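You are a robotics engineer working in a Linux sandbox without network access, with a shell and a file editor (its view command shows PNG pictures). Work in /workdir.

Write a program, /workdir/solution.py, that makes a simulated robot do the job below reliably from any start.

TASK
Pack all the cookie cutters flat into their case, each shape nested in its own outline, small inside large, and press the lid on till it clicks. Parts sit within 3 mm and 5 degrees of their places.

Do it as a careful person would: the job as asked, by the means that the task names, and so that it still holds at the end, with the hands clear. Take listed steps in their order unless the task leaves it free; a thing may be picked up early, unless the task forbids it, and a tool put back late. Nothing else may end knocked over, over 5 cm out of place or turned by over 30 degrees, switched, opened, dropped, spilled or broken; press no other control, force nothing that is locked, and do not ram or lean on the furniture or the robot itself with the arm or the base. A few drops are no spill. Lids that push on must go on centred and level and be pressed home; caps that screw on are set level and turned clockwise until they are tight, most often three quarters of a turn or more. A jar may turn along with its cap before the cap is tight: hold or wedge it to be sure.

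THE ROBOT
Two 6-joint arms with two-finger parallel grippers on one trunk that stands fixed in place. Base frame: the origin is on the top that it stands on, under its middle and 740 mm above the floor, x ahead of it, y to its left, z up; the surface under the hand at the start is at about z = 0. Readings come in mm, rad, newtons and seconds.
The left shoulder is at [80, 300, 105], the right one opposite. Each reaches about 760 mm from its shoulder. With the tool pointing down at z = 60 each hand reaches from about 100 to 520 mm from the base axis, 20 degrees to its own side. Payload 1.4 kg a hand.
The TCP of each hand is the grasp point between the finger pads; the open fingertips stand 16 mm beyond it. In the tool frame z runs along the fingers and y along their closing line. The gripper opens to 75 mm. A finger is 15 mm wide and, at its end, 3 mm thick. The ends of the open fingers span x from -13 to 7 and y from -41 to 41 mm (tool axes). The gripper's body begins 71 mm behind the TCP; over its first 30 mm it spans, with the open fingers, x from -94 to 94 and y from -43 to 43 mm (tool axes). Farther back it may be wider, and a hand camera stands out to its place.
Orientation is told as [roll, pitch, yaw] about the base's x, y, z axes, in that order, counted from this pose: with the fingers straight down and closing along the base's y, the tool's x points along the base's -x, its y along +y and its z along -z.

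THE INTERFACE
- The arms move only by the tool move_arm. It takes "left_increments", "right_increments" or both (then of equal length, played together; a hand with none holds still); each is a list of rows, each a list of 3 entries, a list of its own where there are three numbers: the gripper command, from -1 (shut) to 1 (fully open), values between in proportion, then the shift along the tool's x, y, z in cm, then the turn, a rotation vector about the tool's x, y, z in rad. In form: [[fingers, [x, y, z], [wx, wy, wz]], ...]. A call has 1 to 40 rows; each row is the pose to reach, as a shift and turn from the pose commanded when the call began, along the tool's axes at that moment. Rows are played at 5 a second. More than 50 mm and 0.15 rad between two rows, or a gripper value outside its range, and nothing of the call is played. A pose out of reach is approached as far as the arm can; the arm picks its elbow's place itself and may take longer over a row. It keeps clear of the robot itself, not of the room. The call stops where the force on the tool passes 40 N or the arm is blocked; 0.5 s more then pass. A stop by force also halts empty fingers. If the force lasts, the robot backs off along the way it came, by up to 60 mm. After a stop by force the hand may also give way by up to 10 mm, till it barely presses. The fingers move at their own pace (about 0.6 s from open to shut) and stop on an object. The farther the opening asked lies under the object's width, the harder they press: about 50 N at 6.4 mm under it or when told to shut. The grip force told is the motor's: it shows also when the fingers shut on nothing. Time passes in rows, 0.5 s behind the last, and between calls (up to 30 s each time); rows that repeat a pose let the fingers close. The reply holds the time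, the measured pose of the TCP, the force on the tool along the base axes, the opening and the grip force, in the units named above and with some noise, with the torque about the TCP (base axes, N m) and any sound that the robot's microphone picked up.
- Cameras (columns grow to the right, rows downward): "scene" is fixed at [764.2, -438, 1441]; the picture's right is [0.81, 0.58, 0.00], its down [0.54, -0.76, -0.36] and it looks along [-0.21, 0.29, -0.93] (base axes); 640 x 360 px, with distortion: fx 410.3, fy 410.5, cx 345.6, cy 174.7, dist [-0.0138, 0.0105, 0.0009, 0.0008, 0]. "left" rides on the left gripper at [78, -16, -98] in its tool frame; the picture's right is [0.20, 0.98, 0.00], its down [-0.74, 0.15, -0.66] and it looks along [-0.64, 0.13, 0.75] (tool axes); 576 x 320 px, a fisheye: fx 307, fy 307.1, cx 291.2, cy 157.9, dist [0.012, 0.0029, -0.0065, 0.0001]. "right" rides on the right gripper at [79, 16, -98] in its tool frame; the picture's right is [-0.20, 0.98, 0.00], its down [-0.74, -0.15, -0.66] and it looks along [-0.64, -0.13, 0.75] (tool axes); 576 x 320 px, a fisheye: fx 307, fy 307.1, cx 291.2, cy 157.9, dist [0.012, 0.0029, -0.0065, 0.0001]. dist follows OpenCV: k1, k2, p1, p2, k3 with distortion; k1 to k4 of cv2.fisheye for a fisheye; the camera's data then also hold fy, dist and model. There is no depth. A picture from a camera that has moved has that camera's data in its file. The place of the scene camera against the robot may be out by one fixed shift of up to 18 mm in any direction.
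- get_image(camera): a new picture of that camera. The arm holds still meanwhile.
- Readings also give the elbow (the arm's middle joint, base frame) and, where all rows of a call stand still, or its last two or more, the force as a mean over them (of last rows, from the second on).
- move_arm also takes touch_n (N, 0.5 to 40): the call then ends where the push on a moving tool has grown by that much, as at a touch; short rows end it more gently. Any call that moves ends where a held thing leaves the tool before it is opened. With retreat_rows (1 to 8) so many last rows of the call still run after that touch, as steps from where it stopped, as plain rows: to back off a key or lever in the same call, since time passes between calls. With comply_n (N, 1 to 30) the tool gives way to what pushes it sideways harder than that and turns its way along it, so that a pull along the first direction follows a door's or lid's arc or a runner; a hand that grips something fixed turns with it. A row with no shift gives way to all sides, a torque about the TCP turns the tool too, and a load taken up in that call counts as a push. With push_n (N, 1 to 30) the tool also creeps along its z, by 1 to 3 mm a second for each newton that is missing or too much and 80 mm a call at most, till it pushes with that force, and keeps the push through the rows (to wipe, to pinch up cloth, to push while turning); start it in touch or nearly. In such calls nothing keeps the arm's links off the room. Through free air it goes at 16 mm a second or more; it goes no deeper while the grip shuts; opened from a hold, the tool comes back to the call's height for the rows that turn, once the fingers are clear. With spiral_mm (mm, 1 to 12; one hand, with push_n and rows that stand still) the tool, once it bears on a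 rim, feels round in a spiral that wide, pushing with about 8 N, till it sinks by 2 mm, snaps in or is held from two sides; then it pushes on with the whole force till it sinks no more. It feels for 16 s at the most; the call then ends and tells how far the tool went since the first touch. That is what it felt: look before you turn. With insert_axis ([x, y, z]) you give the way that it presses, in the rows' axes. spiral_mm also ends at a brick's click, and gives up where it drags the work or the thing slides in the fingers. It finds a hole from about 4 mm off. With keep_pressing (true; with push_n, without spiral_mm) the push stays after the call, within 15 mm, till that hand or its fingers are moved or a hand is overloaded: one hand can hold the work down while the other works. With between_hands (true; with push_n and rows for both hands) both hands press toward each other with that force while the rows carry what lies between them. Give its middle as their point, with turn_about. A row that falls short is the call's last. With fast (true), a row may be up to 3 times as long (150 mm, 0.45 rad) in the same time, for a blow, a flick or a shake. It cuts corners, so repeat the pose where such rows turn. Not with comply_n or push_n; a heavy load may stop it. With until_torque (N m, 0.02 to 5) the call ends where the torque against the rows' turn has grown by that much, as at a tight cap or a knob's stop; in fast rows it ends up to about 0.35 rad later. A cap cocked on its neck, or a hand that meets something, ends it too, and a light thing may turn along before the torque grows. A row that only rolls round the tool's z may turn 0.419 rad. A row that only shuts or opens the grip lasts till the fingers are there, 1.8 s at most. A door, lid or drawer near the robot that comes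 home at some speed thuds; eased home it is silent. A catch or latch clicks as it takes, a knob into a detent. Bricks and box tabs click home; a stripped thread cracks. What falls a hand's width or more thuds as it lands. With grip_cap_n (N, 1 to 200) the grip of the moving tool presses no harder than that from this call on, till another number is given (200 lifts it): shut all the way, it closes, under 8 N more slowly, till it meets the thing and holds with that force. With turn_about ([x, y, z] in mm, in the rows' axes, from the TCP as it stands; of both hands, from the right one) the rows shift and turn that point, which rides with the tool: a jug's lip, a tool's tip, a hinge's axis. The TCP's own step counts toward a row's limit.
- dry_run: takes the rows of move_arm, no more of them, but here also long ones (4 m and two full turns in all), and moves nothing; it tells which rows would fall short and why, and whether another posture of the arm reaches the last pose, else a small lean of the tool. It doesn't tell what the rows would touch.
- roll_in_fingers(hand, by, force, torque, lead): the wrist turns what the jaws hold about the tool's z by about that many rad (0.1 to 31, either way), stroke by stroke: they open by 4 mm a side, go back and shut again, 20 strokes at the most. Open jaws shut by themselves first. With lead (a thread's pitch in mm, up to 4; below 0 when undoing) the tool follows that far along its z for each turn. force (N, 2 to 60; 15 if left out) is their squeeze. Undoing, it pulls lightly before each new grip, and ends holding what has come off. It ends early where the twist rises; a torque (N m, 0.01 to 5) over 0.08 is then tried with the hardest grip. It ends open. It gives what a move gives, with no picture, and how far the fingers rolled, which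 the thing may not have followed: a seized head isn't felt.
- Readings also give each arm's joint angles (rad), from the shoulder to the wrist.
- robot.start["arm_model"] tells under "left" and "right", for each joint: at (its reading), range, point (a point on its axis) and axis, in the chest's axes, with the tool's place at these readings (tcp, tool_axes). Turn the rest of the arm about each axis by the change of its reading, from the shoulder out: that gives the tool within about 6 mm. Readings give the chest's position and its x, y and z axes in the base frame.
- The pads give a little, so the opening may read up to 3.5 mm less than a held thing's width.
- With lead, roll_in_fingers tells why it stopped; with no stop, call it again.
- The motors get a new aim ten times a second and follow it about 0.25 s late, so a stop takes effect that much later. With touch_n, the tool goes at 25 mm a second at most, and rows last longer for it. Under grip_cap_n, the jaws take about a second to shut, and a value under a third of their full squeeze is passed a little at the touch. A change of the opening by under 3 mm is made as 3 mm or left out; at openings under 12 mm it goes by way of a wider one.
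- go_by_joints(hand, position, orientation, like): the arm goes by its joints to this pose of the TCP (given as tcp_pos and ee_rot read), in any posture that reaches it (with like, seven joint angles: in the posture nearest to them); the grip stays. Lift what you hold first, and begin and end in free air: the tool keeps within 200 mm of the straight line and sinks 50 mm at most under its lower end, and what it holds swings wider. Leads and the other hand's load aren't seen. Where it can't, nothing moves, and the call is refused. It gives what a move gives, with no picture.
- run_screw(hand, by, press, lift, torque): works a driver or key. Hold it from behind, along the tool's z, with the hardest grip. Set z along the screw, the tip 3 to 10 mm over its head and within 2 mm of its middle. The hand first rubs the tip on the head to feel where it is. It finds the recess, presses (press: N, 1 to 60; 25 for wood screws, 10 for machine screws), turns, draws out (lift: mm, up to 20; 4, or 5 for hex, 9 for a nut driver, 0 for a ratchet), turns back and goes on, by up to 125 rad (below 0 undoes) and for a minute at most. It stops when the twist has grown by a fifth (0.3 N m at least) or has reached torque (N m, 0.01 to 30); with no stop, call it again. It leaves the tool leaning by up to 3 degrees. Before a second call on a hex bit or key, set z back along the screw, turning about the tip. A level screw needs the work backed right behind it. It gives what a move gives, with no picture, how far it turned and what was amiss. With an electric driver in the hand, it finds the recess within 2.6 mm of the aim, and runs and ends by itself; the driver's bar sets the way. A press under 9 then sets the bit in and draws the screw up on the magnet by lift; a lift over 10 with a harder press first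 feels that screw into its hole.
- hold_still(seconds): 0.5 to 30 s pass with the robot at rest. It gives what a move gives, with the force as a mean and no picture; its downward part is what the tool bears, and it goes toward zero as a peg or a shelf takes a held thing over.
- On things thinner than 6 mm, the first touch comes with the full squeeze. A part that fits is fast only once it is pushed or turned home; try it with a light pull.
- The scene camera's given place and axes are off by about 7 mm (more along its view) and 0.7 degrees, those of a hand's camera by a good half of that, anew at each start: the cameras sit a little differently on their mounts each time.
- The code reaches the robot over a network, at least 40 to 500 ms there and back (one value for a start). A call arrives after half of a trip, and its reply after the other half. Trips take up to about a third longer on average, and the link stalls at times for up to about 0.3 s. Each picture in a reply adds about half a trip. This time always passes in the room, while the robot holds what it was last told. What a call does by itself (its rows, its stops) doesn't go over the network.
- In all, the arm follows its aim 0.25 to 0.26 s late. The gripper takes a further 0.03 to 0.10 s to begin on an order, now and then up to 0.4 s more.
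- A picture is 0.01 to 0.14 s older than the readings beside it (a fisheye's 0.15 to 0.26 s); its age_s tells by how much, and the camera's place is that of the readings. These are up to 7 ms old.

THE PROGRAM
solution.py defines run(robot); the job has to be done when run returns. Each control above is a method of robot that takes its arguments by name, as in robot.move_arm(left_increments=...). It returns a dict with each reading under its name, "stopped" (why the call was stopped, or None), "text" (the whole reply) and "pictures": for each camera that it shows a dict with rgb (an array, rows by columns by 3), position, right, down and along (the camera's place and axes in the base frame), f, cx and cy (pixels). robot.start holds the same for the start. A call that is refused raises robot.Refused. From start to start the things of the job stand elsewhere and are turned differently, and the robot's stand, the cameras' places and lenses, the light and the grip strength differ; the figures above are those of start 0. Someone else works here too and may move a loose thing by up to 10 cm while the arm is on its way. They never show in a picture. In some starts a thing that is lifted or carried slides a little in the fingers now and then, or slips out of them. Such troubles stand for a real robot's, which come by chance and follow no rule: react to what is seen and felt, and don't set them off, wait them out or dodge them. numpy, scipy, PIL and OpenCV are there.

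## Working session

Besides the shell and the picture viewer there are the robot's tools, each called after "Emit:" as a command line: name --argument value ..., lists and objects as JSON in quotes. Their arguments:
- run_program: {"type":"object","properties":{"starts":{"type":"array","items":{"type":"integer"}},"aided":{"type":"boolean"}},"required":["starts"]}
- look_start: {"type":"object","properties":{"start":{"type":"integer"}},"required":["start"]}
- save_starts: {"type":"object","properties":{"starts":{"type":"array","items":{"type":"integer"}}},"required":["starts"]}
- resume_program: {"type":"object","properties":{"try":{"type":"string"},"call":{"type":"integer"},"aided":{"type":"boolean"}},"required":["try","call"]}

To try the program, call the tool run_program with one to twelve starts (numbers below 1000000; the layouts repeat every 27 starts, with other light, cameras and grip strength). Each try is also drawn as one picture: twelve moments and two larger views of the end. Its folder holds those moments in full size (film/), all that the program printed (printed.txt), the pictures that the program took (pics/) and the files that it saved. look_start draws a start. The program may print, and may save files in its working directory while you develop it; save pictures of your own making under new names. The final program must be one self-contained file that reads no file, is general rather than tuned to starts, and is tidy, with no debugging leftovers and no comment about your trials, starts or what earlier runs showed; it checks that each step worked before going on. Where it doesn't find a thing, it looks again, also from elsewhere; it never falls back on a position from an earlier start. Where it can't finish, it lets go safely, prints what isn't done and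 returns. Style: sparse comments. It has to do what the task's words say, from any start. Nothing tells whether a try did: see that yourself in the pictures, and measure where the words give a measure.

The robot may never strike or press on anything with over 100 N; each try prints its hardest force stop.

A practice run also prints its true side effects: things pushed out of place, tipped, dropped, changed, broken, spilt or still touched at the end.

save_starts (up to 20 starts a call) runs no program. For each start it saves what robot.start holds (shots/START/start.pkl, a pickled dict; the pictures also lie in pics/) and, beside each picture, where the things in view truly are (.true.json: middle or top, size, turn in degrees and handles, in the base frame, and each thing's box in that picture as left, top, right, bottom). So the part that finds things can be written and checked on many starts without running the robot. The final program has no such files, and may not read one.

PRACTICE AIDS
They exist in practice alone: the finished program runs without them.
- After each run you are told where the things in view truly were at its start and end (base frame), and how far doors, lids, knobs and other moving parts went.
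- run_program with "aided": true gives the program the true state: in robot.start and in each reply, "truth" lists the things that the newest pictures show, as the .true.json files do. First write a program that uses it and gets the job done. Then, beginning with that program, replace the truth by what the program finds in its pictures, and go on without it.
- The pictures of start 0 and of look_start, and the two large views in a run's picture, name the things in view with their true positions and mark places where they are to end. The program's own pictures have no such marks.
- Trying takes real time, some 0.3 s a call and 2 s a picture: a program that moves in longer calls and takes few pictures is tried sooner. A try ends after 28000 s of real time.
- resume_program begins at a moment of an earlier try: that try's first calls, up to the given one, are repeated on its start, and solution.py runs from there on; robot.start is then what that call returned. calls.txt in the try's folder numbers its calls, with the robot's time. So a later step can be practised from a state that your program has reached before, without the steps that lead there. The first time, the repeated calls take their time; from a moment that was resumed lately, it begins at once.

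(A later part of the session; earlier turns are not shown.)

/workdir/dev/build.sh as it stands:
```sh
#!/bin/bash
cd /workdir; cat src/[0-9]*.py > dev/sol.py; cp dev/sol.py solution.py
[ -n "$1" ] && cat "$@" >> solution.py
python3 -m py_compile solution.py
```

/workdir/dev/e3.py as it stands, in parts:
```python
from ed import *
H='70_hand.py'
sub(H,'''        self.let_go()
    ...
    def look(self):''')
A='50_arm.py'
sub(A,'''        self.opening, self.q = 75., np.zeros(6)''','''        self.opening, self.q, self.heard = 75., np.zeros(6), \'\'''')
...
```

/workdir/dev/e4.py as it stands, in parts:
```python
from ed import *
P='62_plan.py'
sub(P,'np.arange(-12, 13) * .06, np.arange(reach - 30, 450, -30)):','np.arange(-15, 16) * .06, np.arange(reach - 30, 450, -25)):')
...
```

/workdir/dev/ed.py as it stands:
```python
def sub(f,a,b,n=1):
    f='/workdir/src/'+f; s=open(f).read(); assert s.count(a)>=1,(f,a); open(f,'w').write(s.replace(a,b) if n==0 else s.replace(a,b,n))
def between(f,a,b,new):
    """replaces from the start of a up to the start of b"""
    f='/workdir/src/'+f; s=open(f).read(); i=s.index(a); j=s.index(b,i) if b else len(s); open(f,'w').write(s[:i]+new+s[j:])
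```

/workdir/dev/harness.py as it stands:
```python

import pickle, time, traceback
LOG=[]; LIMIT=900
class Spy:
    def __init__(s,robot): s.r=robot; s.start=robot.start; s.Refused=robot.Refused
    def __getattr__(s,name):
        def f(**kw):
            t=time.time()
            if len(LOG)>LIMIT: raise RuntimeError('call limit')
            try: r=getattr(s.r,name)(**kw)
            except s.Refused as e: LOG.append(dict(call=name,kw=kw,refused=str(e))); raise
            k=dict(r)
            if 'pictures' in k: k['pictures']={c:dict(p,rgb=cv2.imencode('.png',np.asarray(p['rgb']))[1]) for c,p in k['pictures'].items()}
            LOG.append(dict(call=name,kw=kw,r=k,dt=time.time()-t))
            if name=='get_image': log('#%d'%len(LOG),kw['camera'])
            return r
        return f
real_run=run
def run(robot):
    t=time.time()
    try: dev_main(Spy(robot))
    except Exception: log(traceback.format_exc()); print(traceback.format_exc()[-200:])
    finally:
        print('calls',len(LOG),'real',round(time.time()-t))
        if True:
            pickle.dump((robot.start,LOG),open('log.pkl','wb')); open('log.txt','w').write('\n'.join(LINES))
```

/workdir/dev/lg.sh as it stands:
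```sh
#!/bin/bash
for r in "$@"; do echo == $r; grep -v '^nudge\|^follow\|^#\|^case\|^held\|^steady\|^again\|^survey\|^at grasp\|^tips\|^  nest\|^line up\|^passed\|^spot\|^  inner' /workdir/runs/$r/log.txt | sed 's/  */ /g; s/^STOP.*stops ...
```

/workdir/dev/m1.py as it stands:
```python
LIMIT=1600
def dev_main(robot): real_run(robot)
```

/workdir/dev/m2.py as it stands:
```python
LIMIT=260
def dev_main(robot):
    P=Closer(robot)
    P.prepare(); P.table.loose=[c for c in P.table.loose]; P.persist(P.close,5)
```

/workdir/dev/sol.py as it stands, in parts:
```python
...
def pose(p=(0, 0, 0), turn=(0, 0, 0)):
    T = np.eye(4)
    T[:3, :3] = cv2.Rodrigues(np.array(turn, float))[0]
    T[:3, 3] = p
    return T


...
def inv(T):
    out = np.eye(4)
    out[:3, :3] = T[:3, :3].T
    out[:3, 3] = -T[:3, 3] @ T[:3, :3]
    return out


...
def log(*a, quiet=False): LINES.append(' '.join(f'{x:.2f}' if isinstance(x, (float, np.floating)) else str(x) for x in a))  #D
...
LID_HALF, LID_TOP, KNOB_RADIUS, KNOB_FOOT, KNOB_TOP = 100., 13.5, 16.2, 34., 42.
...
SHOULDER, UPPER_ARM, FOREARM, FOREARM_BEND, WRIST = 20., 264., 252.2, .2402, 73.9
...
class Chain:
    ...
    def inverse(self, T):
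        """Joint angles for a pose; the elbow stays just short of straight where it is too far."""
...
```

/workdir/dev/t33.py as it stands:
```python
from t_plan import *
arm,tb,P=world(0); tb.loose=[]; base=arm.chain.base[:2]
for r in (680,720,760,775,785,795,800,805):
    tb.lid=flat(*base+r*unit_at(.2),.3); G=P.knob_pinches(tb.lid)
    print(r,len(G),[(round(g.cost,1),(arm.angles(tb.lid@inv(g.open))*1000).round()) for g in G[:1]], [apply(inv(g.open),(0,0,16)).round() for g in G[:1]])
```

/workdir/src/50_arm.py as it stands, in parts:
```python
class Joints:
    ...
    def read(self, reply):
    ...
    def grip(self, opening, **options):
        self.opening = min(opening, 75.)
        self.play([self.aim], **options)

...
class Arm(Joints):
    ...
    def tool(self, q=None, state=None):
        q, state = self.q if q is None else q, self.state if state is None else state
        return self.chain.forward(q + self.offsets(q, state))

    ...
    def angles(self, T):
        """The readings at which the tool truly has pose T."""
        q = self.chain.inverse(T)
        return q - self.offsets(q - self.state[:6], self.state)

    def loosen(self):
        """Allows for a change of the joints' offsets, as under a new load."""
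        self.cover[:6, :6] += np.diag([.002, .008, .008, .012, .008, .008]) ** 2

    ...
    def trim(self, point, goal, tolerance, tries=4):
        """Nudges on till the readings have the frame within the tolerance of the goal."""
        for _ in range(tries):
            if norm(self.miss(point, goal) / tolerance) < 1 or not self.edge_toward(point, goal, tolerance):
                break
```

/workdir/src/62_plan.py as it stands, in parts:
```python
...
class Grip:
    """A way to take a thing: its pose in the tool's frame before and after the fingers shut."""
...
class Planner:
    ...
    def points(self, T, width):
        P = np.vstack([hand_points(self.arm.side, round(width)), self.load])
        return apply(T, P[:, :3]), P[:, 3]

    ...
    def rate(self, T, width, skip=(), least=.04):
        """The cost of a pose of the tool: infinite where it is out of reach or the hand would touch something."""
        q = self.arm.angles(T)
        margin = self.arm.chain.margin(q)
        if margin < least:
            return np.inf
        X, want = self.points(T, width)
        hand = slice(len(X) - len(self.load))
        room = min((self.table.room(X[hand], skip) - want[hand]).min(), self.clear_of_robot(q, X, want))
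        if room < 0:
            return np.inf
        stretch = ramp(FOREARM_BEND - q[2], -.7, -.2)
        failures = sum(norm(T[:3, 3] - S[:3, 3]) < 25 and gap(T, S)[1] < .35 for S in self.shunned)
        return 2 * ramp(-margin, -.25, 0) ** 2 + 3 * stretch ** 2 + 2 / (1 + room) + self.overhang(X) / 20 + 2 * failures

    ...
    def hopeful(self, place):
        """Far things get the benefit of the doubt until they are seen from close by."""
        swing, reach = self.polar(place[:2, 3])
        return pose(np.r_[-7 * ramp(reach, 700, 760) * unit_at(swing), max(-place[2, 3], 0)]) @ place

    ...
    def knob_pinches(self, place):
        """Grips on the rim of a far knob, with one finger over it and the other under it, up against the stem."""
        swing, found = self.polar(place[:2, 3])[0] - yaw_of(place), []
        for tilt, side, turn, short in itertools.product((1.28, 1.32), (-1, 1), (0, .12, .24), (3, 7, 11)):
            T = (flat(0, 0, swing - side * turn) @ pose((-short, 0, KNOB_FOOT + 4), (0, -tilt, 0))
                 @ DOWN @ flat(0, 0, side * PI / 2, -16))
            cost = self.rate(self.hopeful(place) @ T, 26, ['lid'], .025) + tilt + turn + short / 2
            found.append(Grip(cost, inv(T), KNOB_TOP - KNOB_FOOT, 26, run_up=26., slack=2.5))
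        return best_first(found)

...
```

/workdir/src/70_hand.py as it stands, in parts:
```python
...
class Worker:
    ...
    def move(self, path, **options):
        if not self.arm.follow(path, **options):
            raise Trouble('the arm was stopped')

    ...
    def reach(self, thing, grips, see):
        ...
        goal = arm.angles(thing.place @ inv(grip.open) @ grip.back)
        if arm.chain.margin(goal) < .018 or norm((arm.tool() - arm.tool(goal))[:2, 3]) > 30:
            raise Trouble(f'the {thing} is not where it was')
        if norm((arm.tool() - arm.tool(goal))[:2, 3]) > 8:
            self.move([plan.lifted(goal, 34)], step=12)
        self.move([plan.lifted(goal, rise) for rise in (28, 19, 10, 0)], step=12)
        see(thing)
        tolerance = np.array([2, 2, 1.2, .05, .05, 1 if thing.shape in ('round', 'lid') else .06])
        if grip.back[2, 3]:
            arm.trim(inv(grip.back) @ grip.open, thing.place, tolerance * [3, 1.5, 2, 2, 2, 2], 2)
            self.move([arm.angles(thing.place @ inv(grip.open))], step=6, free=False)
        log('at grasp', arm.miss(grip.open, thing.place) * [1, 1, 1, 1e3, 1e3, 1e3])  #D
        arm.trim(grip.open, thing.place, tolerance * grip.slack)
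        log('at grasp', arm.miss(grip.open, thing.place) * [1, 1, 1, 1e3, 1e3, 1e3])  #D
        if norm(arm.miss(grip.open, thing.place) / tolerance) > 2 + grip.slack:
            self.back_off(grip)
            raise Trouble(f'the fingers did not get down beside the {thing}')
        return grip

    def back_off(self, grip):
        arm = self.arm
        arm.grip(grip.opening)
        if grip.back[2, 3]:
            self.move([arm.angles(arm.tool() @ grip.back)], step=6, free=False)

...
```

```bash
cd /workdir/dev && python3 - <<'E'
from ed import *
sub('50_arm.py','''    def loosen(self):''','''    def margin(self, T):
        """How far the joints stay from their ends at pose T, both truly and as they read."""
        return min(self.chain.margin(self.angles(T)), (self.chain.inverse(T)[2] - FOREARM_BEND - .1) / 2)

    def loosen(self):''')
sub('62_plan.py',"""        q = self.arm.angles(T)
        margin = self.arm.chain.margin(q)
        if margin < least:
            return np.inf
        X, want = self.points(T, width)
""","""        margin = self.arm.margin(T)
        if margin < least:
            return np.inf
        q, (X, want) = self.arm.angles(T), self.points(T, width)
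""")
sub('62_plan.py',"""            cost = self.rate(self.hopeful(place) @ T, 26, ['lid'], .025) + tilt + turn + short / 2
            found.append(Grip(cost, inv(T), KNOB_TOP - KNOB_FOOT, 26, run_up=26., slack=2.5))""","""            cost = self.rate(self.hopeful(place) @ T, 26, ['lid'], .025) + tilt + turn + short / 2
            found.append(Grip(cost, inv(T), 13, 26, run_up=32., slack=2.5))""")
between('70_hand.py',"""        if grip.back[2, 3]:
            arm.trim(inv(grip.back)""","""        log('at grasp'""","""        if grip.back[2, 3]:
            arm.trim(inv(grip.back) @ grip.open, thing.place, tolerance * [3, 1.5, 2, 2, 2, 2], 2)
            self.glide(thing.place @ inv(grip.open), -grip.back[2, 3])
""")
sub('70_hand.py','''    def back_off(self, grip):''','''    def glide(self, goal, length):
        """Goes the last stretch along the fingers in steps, each making up for the miss of the one before."""
        arm, lead = self.arm, np.zeros(3)
        for left in np.linspace(length - 9, 0, int(length / 7)):
            stop = goal @ pose((0, 0, -left))
            self.move([arm.angles(pose(lead) @ stop)], step=6, free=False)
            lead += (stop - arm.tool())[:3, 3]
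            log('glide', (stop - arm.tool())[:3, 3], arm.q[2])  #D
            lead -= stop[:3, 2] * (lead @ stop[:3, 2]) / 2

    def back_off(self, grip):''')
E
./build.sh; python3 t33.py; ./build.sh dev/harness.py dev/m2.py
```

```text
680 18 [(np.float64(4.4), array([  288.,   920.,  1528.,  -595.,    84., -1546.]))] [array([-3.,  0., 38.])]
720 28 [(np.float64(3.0), array([  281.,  1058.,  1242.,  -449.,    78., -1547.]))] [array([-3.,  0., 38.])]
760 30 [(np.float64(2.9), array([  276.,  1252.,   845.,  -245.,    72., -1549.]))] [array([-3.,  0., 38.])]
775 30 [(np.float64(3.2), array([  238.,  1320.,   745.,  -254.,   -80., -1591.]))] [array([-3., -0., 38.])]
785 30 [(np.float64(3.9), array([  200.,  1394.,   590.,  -167.,  -232., -1631.]))] [array([-3., -0., 38.])]
795 28 [(np.float64(6.4), array([  200.,  1489.,   395.,   -68.,  -232., -1631.]))] [array([-3., -0., 38.])]
800 12 [(np.float64(8.9), array([  199.,  1489.,   395.,   -68.,  -234., -1632.]))] [array([-7., -1., 38.])]
805 2 [(np.float64(11.6), array([  197.,  1489.,   395.,   -67.,  -235., -1632.]))] [array([-11.,  -2.,  38.])]
```

Emit:
run_program --starts '[0,3,26]' --aided true

```text
start 0: the program ran to its end; ended at 139 s after 86 calls; force stops 0; side effects: cc lid is still touched; picture: runs/023_start0/film.png
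truly, at the start (base frame, mm): large star cutter middle [208.0, 167.0, 11.0], turned 174.0 degrees; medium star cutter middle [325.0, -356.0, 11.0], turned -27.0 degrees; small star cutter middle [585.0, -144.0, 11.0], turned -52.0 degrees; large heart cutter middle [501.0, -429.0, 11.0], turned -73.0 degrees; medium heart cutter middle [331.0, -25.0, 11.0], turned 37.0 degrees; small heart cutter middle [649.0, -197.0, 11.0], turned -175.0 degrees; large round cutter middle [610.0, -498.0, 11.0], turned -43.0 degrees; medium round cutter middle [231.0, -176.0, 11.0], turned -63.0 degrees; small round cutter middle [622.0, -373.0, 11.0], turned -83.0 degrees; tiny round cutter middle [184.0, -65.0, 11.0], turned -57.0 degrees; large square cutter middle [708.0, -286.0, 11.0], turned -104.0 degrees; medium square cutter middle [106.0, -161.0, 11.0], turned -46.0 degrees; small square cutter middle [299.0, -119.0, 11.0], turned 46.0 degrees; cutter case lid middle [805.0, -118.0, 21.0], turned 120.0 degrees; cookie cutter case middle [438.0, -198.0, 18.0], turned -45.0 degrees
truly, at the end (base frame, mm): large star cutter middle [208.0, 167.0, 11.0], turned 174.0 degrees; medium star cutter middle [325.0, -356.0, 11.0], turned -27.0 degrees; small star cutter middle [585.0, -144.0, 11.0], turned -52.0 degrees; large heart cutter middle [501.0, -429.0, 11.0], turned -73.0 degrees; medium heart cutter middle [331.0, -25.0, 11.0], turned 37.0 degrees; small heart cutter middle [649.0, -197.0, 11.0], turned -175.0 degrees; large round cutter middle [610.0, -498.0, 11.0], turned -43.0 degrees; medium round cutter middle [231.0, -176.0, 11.0], turned -63.0 degrees; small round cutter middle [622.0, -373.0, 11.0], turned -83.0 degrees; tiny round cutter middle [184.0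, -65.0, 11.0], turned -57.0 degrees; large square cutter middle [708.0, -286.0, 11.0], turned -104.0 degrees; medium square cutter middle [106.0, -161.0, 11.0], turned -46.0 degrees; small square cutter middle [299.0, -119.0, 11.0], turned 46.0 degrees; cutter case lid middle [373.0, 132.0, 72.0], turned 160.0 degrees; cookie cutter case middle [438.0, -198.0, 18.0], turned -45.0 degrees
Trying again: there is no free spot for the lid.
Trying again: there is no free spot for the lid.
Trying again: there is no free spot for the lid.
Trying again: there is no free spot for the lid.
                                                      ~~~~~~~~~^^^^^^^^^^^
  File "solution.py", line 1686, in persist
    raise Trouble(trouble)
<run_path>.Trouble: there is no free spot for the lid

calls 86 real 161

start 3: the program ran to its end; ended at 144 s after 88 calls; force stops 0; side effects: cc lid is still touched; picture: runs/023_start3/film.png
truly, at the start (base frame, mm): large star cutter middle [362.0, 130.0, 11.0], turned 155.0 degrees; medium star cutter middle [127.0, -39.0, 11.0], turned -95.0 degrees; small star cutter middle [327.0, -364.0, 11.0], turned 94.0 degrees; large heart cutter middle [425.0, -616.0, 11.0], turned -151.0 degrees; medium heart cutter middle [245.0, -151.0, 11.0], turned -132.0 degrees; small heart cutter middle [498.0, -462.0, 11.0], turned -113.0 degrees; large round cutter middle [788.0, -521.0, 11.0], turned 0.0 degrees; medium round cutter middle [206.0, -248.0, 11.0], turned -38.0 degrees; small round cutter middle [753.0, -373.0, 11.0], turned -32.0 degrees; tiny round cutter middle [228.0, -63.0, 11.0], turned -61.0 degrees; large square cutter middle [278.0, -294.0, 11.0], turned 119.0 degrees; medium square cutter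 middle [425.0, 10.0, 11.0], turned -146.0 degrees; small square cutter middle [485.0, -52.0, 11.0], turned -9.0 degrees; cutter case lid middle [807.0, -121.0, 21.0], turned 89.0 degrees; cookie cutter case middle [438.0, -198.0, 18.0], turned -45.0 degrees
truly, at the end (base frame, mm): large star cutter middle [362.0, 130.0, 11.0], turned 155.0 degrees; medium star cutter middle [127.0, -39.0, 11.0], turned -95.0 degrees; small star cutter middle [327.0, -364.0, 11.0], turned 94.0 degrees; large heart cutter middle [425.0, -616.0, 11.0], turned -151.0 degrees; medium heart cutter middle [245.0, -151.0, 11.0], turned -132.0 degrees; small heart cutter middle [498.0, -462.0, 11.0], turned -113.0 degrees; large round cutter middle [788.0, -521.0, 11.0], turned 0.0 degrees; small round cutter middle [753.0, -373.0, 11.0], turned -32.0 degrees; tiny round cutter middle [228.0, -63.0, 11.0], turned -61.0 degrees; large square cutter middle [278.0, -294.0, 11.0], turned 119.0 degrees; medium square cutter middle [425.0, 10.0, 11.0], turned -146.0 degrees; small square cutter middle [485.0, -52.0, 11.0], turned -9.0 degrees; cutter case lid middle [611.0, -22.0, 65.0], turned 103.0 degrees; cookie cutter case middle [438.0, -198.0, 18.0], turned -45.0 degrees
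Trying again: there is no free spot for the lid.
Trying again: there is no free spot for the lid.
Trying again: there is no free spot for the lid.
Trying again: there is no free spot for the lid.
                                                      ~~~~~~~~~^^^^^^^^^^^
  File "solution.py", line 1686, in persist
    raise Trouble(trouble)
<run_path>.Trouble: there is no free spot for the lid

calls 88 real 156

start 26: the program ran to its end; ended at 172 s after 100 calls; force stops 0; side effects: cc lid is still touched; picture: runs/023_start26/film.png
truly, at the start (base frame, mm): large star cutter middle [348.0, 142.0, 11.0], turned 92.0 degrees; medium star cutter middle [158.0, 75.0, 11.0], turned 21.0 degrees; small star cutter middle [270.0, 58.0, 11.0], turned -72.0 degrees; large heart cutter middle [250.0, -274.0, 11.0], turned -102.0 degrees; medium heart cutter middle [426.0, 33.0, 11.0], turned -79.0 degrees; small heart cutter middle [444.0, -326.0, 11.0], turned -53.0 degrees; large round cutter middle [556.0, -519.0, 11.0], turned 99.0 degrees; medium round cutter middle [192.0, -182.0, 11.0], turned 169.0 degrees; small round cutter middle [546.0, -220.0, 11.0], turned -104.0 degrees; tiny round cutter middle [304.0, 250.0, 11.0], turned -39.0 degrees; large square cutter middle [472.0, -454.0, 11.0], turned -85.0 degrees; medium square cutter middle [181.0, -72.0, 11.0], turned -140.0 degrees; small square cutter middle [143.0, 189.0, 11.0], turned 92.0 degrees; cutter case lid middle [809.0, -181.0, 21.0], turned 135.0 degrees; cookie cutter case middle [368.0, -127.0, 18.0], turned -45.0 degrees
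truly, at the end (base frame, mm): large star cutter middle [348.0, 142.0, 11.0], turned 92.0 degrees; medium star cutter middle [158.0, 75.0, 11.0], turned 21.0 degrees; small star cutter middle [270.0, 58.0, 11.0], turned -72.0 degrees; large heart cutter middle [250.0, -274.0, 11.0], turned -102.0 degrees; medium heart cutter middle [426.0, 33.0, 11.0], turned -79.0 degrees; small heart cutter middle [444.0, -326.0, 11.0], turned -53.0 degrees; large round cutter middle [556.0, -519.0, 11.0], turned 99.0 degrees; medium round cutter middle [192.0, -182.0, 11.0], turned 169.0 degrees; small round cutter middle [546.0, -220.0, 11.0], turned -104.0 degrees; tiny round cutter middle [304.0, 250.0, 11.0], turned -39.0 degrees; medium square cutter middle [181.0, -72.0, 11.0], turned -140.0 degrees; small square cutter middle [143.0, 189.0, 11.0], turned 92.0 degrees; cutter case lid middle [632.0, -363.0, 65.0], turned 133.0 degrees; cookie cutter case middle [368.0, -127.0, 18.0], turned -45.0 degrees
Trying again: there is no free spot for the lid.
Trying again: there is no free spot for the lid.
Trying again: there is no free spot for the lid.
Trying again: there is no free spot for the lid.
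                                                      ~~~~~~~~~^^^^^^^^^^^
  File "solution.py", line 1686, in persist
    raise Trouble(trouble)
<run_path>.Trouble: there is no free spot for the lid

calls 100 real 184
```

```bash
cd /workdir && for s in 0 3 26; do W=130 dev/lg.sh 023_start$s | grep -v '^ \|^Trace\|^$\|^seat\|^lid' | head -34;  grep 'at grasp' runs/023_start$s/log.txt | head -2; done
```

```text
== 023_start0
pick lid [ 825.7 -107.1 -0.4] cost 4.74 q [ 234.4 1208.9 970.5 -290.1 -215.9 -1659.3]
glide [-1. 1. -7.8] 0.90
glide [ 0.5 -0. 0. ] 0.82
glide [ 1. 0.7 -0.1] 0.72
glide [ 0.9 0.7 -0.2] 0.59
take lid 13 16.20
STOP : [274.9, -159.1, 219.8] right joints allow a turn about the tool's z of: [3.665, -0.349] chest position: [-0.1, 0.0, 105.0] 
dragged [668.7 98.8] 0.00 -14.24
pick lid [722.3 77.1 -0.1] cost 2.92 q [ 596.6 1107.1 1137.5 -329.2 104.5 -1560.5]
glide [ 1. -3. -4.8] 1.09
glide [-0.9 0.4 -1.1] 1.03
glide [0.5 1.2 0.8] 0.96
glide [ 0.8 1.1 -1.9] 0.88
take lid 13 16.80
dragged [390.5 149. ] 16.50 0.64
pick lid [390.4 148.4 0.3] cost 2.29 q [937.1 850.9 994.5 823.9 24.7 -6. ]
take lid 32.40 31.00
TROUBLE there is no free spot for the lid
TROUBLE there is no free spot for the lid
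TROUBLE there is no free spot for the lid
TROUBLE there is no free spot for the lid
TROUBLE there is no free spot for the lid
<run_path>.Trouble: there is no free spot for the lid
During handling of the above exception, another exception occurred:
<run_path>.Trouble: there is no free spot for the lid
at grasp [ -0.4  -0.5   0.6  -7.6 -19.3  -4.9]
at grasp [ -0.4  -0.5   0.6  -7.6 -19.3  -4.9]
== 023_start3
pick lid [ 814. -122.1 -0.4] cost 3.22 q [ 266.4 1139.1 1096.2 -403.8 -84.5 -1543.6]
glide [ 0.4 0.5 -5.1] 1.05
glide [ 0.4 1.2 -1.9] 0.98
glide [ 1.1 -0.9 -0. ] 0.90
glide [ 0.8 -0.7 -1.7] 0.80
take lid 13 16.80
dragged [673.5 -35.7] 16.40 0.29
pick lid [677.7 -35.4 -0.2] cost 2.95 q [ 501. 807. 1750.5 -690.9 89.2 -1492.9]
glide [ 0.9 -1.2 -1.3] 1.70
glide [-0.1 -0.5 -2.1] 1.65
glide [ 0.7 0.3 -0.7] 1.62
glide [-0. -0.5 -0.5] 1.57
take lid 13 17.10
dragged [635. -13.] 17.10 0.91
pick lid [636.8 -13. -0. ] cost 3.61 q [ 464.6 1018.5 818.1 504.8 -1.1 60.8]
take lid 32.40 31.10
TROUBLE there is no free spot for the lid
TROUBLE there is no free spot for the lid
TROUBLE there is no free spot for the lid
TROUBLE there is no free spot for the lid
TROUBLE there is no free spot for the lid
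<run_path>.Trouble: there is no free spot for the lid
During handling of the above exception, another exception occurred:
<run_path>.Trouble: there is no free spot for the lid
at grasp [ -0.3   0.9   1.9   4.4 -12.3   0.7]
at grasp [ -0.3   0.9   1.9   4.4 -12.3   0.7]
== 023_start26
pick lid [ 811.7 -184.1 -0.8] cost 2.91 q [ 73.5 1104.6 1140.3 -408. -79.4 1557.3]
glide [-0.5 1.1 -7.7] 1.09
glide [0.3 1.9 1.4] 1.03
glide [ 1.5 1.6 -1. ] 0.96
glide [ 0.4 0.6 -1. ] 0.87
take lid 13 16.20
STOP : [319.8, -308.9, 215.0] right joints allow a turn about the tool's z of: [0.349, -3.665] chest position: [-0.1, 0.0, 104.9] 
dragged [ 787.1 -255.9] 0.00 -12.78
pick lid [ 811.2 -219.3 -0.3] cost 2.90 q [ 184.5 1075.9 1191.6 -435.2 79.9 -1506.7]
glide [-0.8 0.4 -3.6] 1.13
glide [ 1.8 -0.1 -0.7] 1.08
glide [-0.5 -1.1 -0. ] 0.98
glide [ 0.4 -0.5 -0.2] 0.92
take lid 13 17.00
STOP : [293.0, -287.0, 260.0] right joints allow a turn about the tool's z of: [3.491, -0.524] chest position: [-0.1, 0.0, 104.9] 
dragged [ 739.2 -317.8] 0.00 -6.69
pick lid [ 777.3 -295.1 -0.2] cost 2.90 q [ -82.8 930.8 1483.4 -585.4 -78.6 1578.3]
glide [ 0.2 -1.9 -0.3] 1.45
glide [ 0.3 -1.5 -0.7] 1.40
glide [ 0.3 0.7 -0.2] 1.35
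glide [-0.7 1.2 -1.5] 1.29
take lid 13 17.20
dragged [ 642.3 -367.7] 17.00 -0.09
pick lid [ 651.1 -360.4 -0.3] cost 2.73 q [-104.8 942.9 877.2 671.3 9.6 26.5]
take lid 32.40 31.10
TROUBLE there is no free spot for the lid
TROUBLE there is no free spot for the lid
TROUBLE there is no free spot for the lid
TROUBLE there is no free spot for the lid
TROUBLE there is no free spot for the lid
<run_path>.Trouble: there is no free spot for the lid
During handling of the above exception, another exception occurred:
<run_path>.Trouble: there is no free spot for the lid
at grasp [ -0.3  -0.7   1.3 -13.  -10.   -1.8]
at grasp [ -0.3  -0.7   1.3 -13.  -10.   -1.8]
```

```bash
cd /workdir/dev && python3 - <<'E'
from ed import *
sub('62_plan.py',"Grip(cost, inv(T), 13, 26,","Grip(cost, inv(T), 15, 26,")
E
./build.sh dev/harness.py dev/m1.py; cp -r ../src ../src_bak_024
```

```text
(no output)
```

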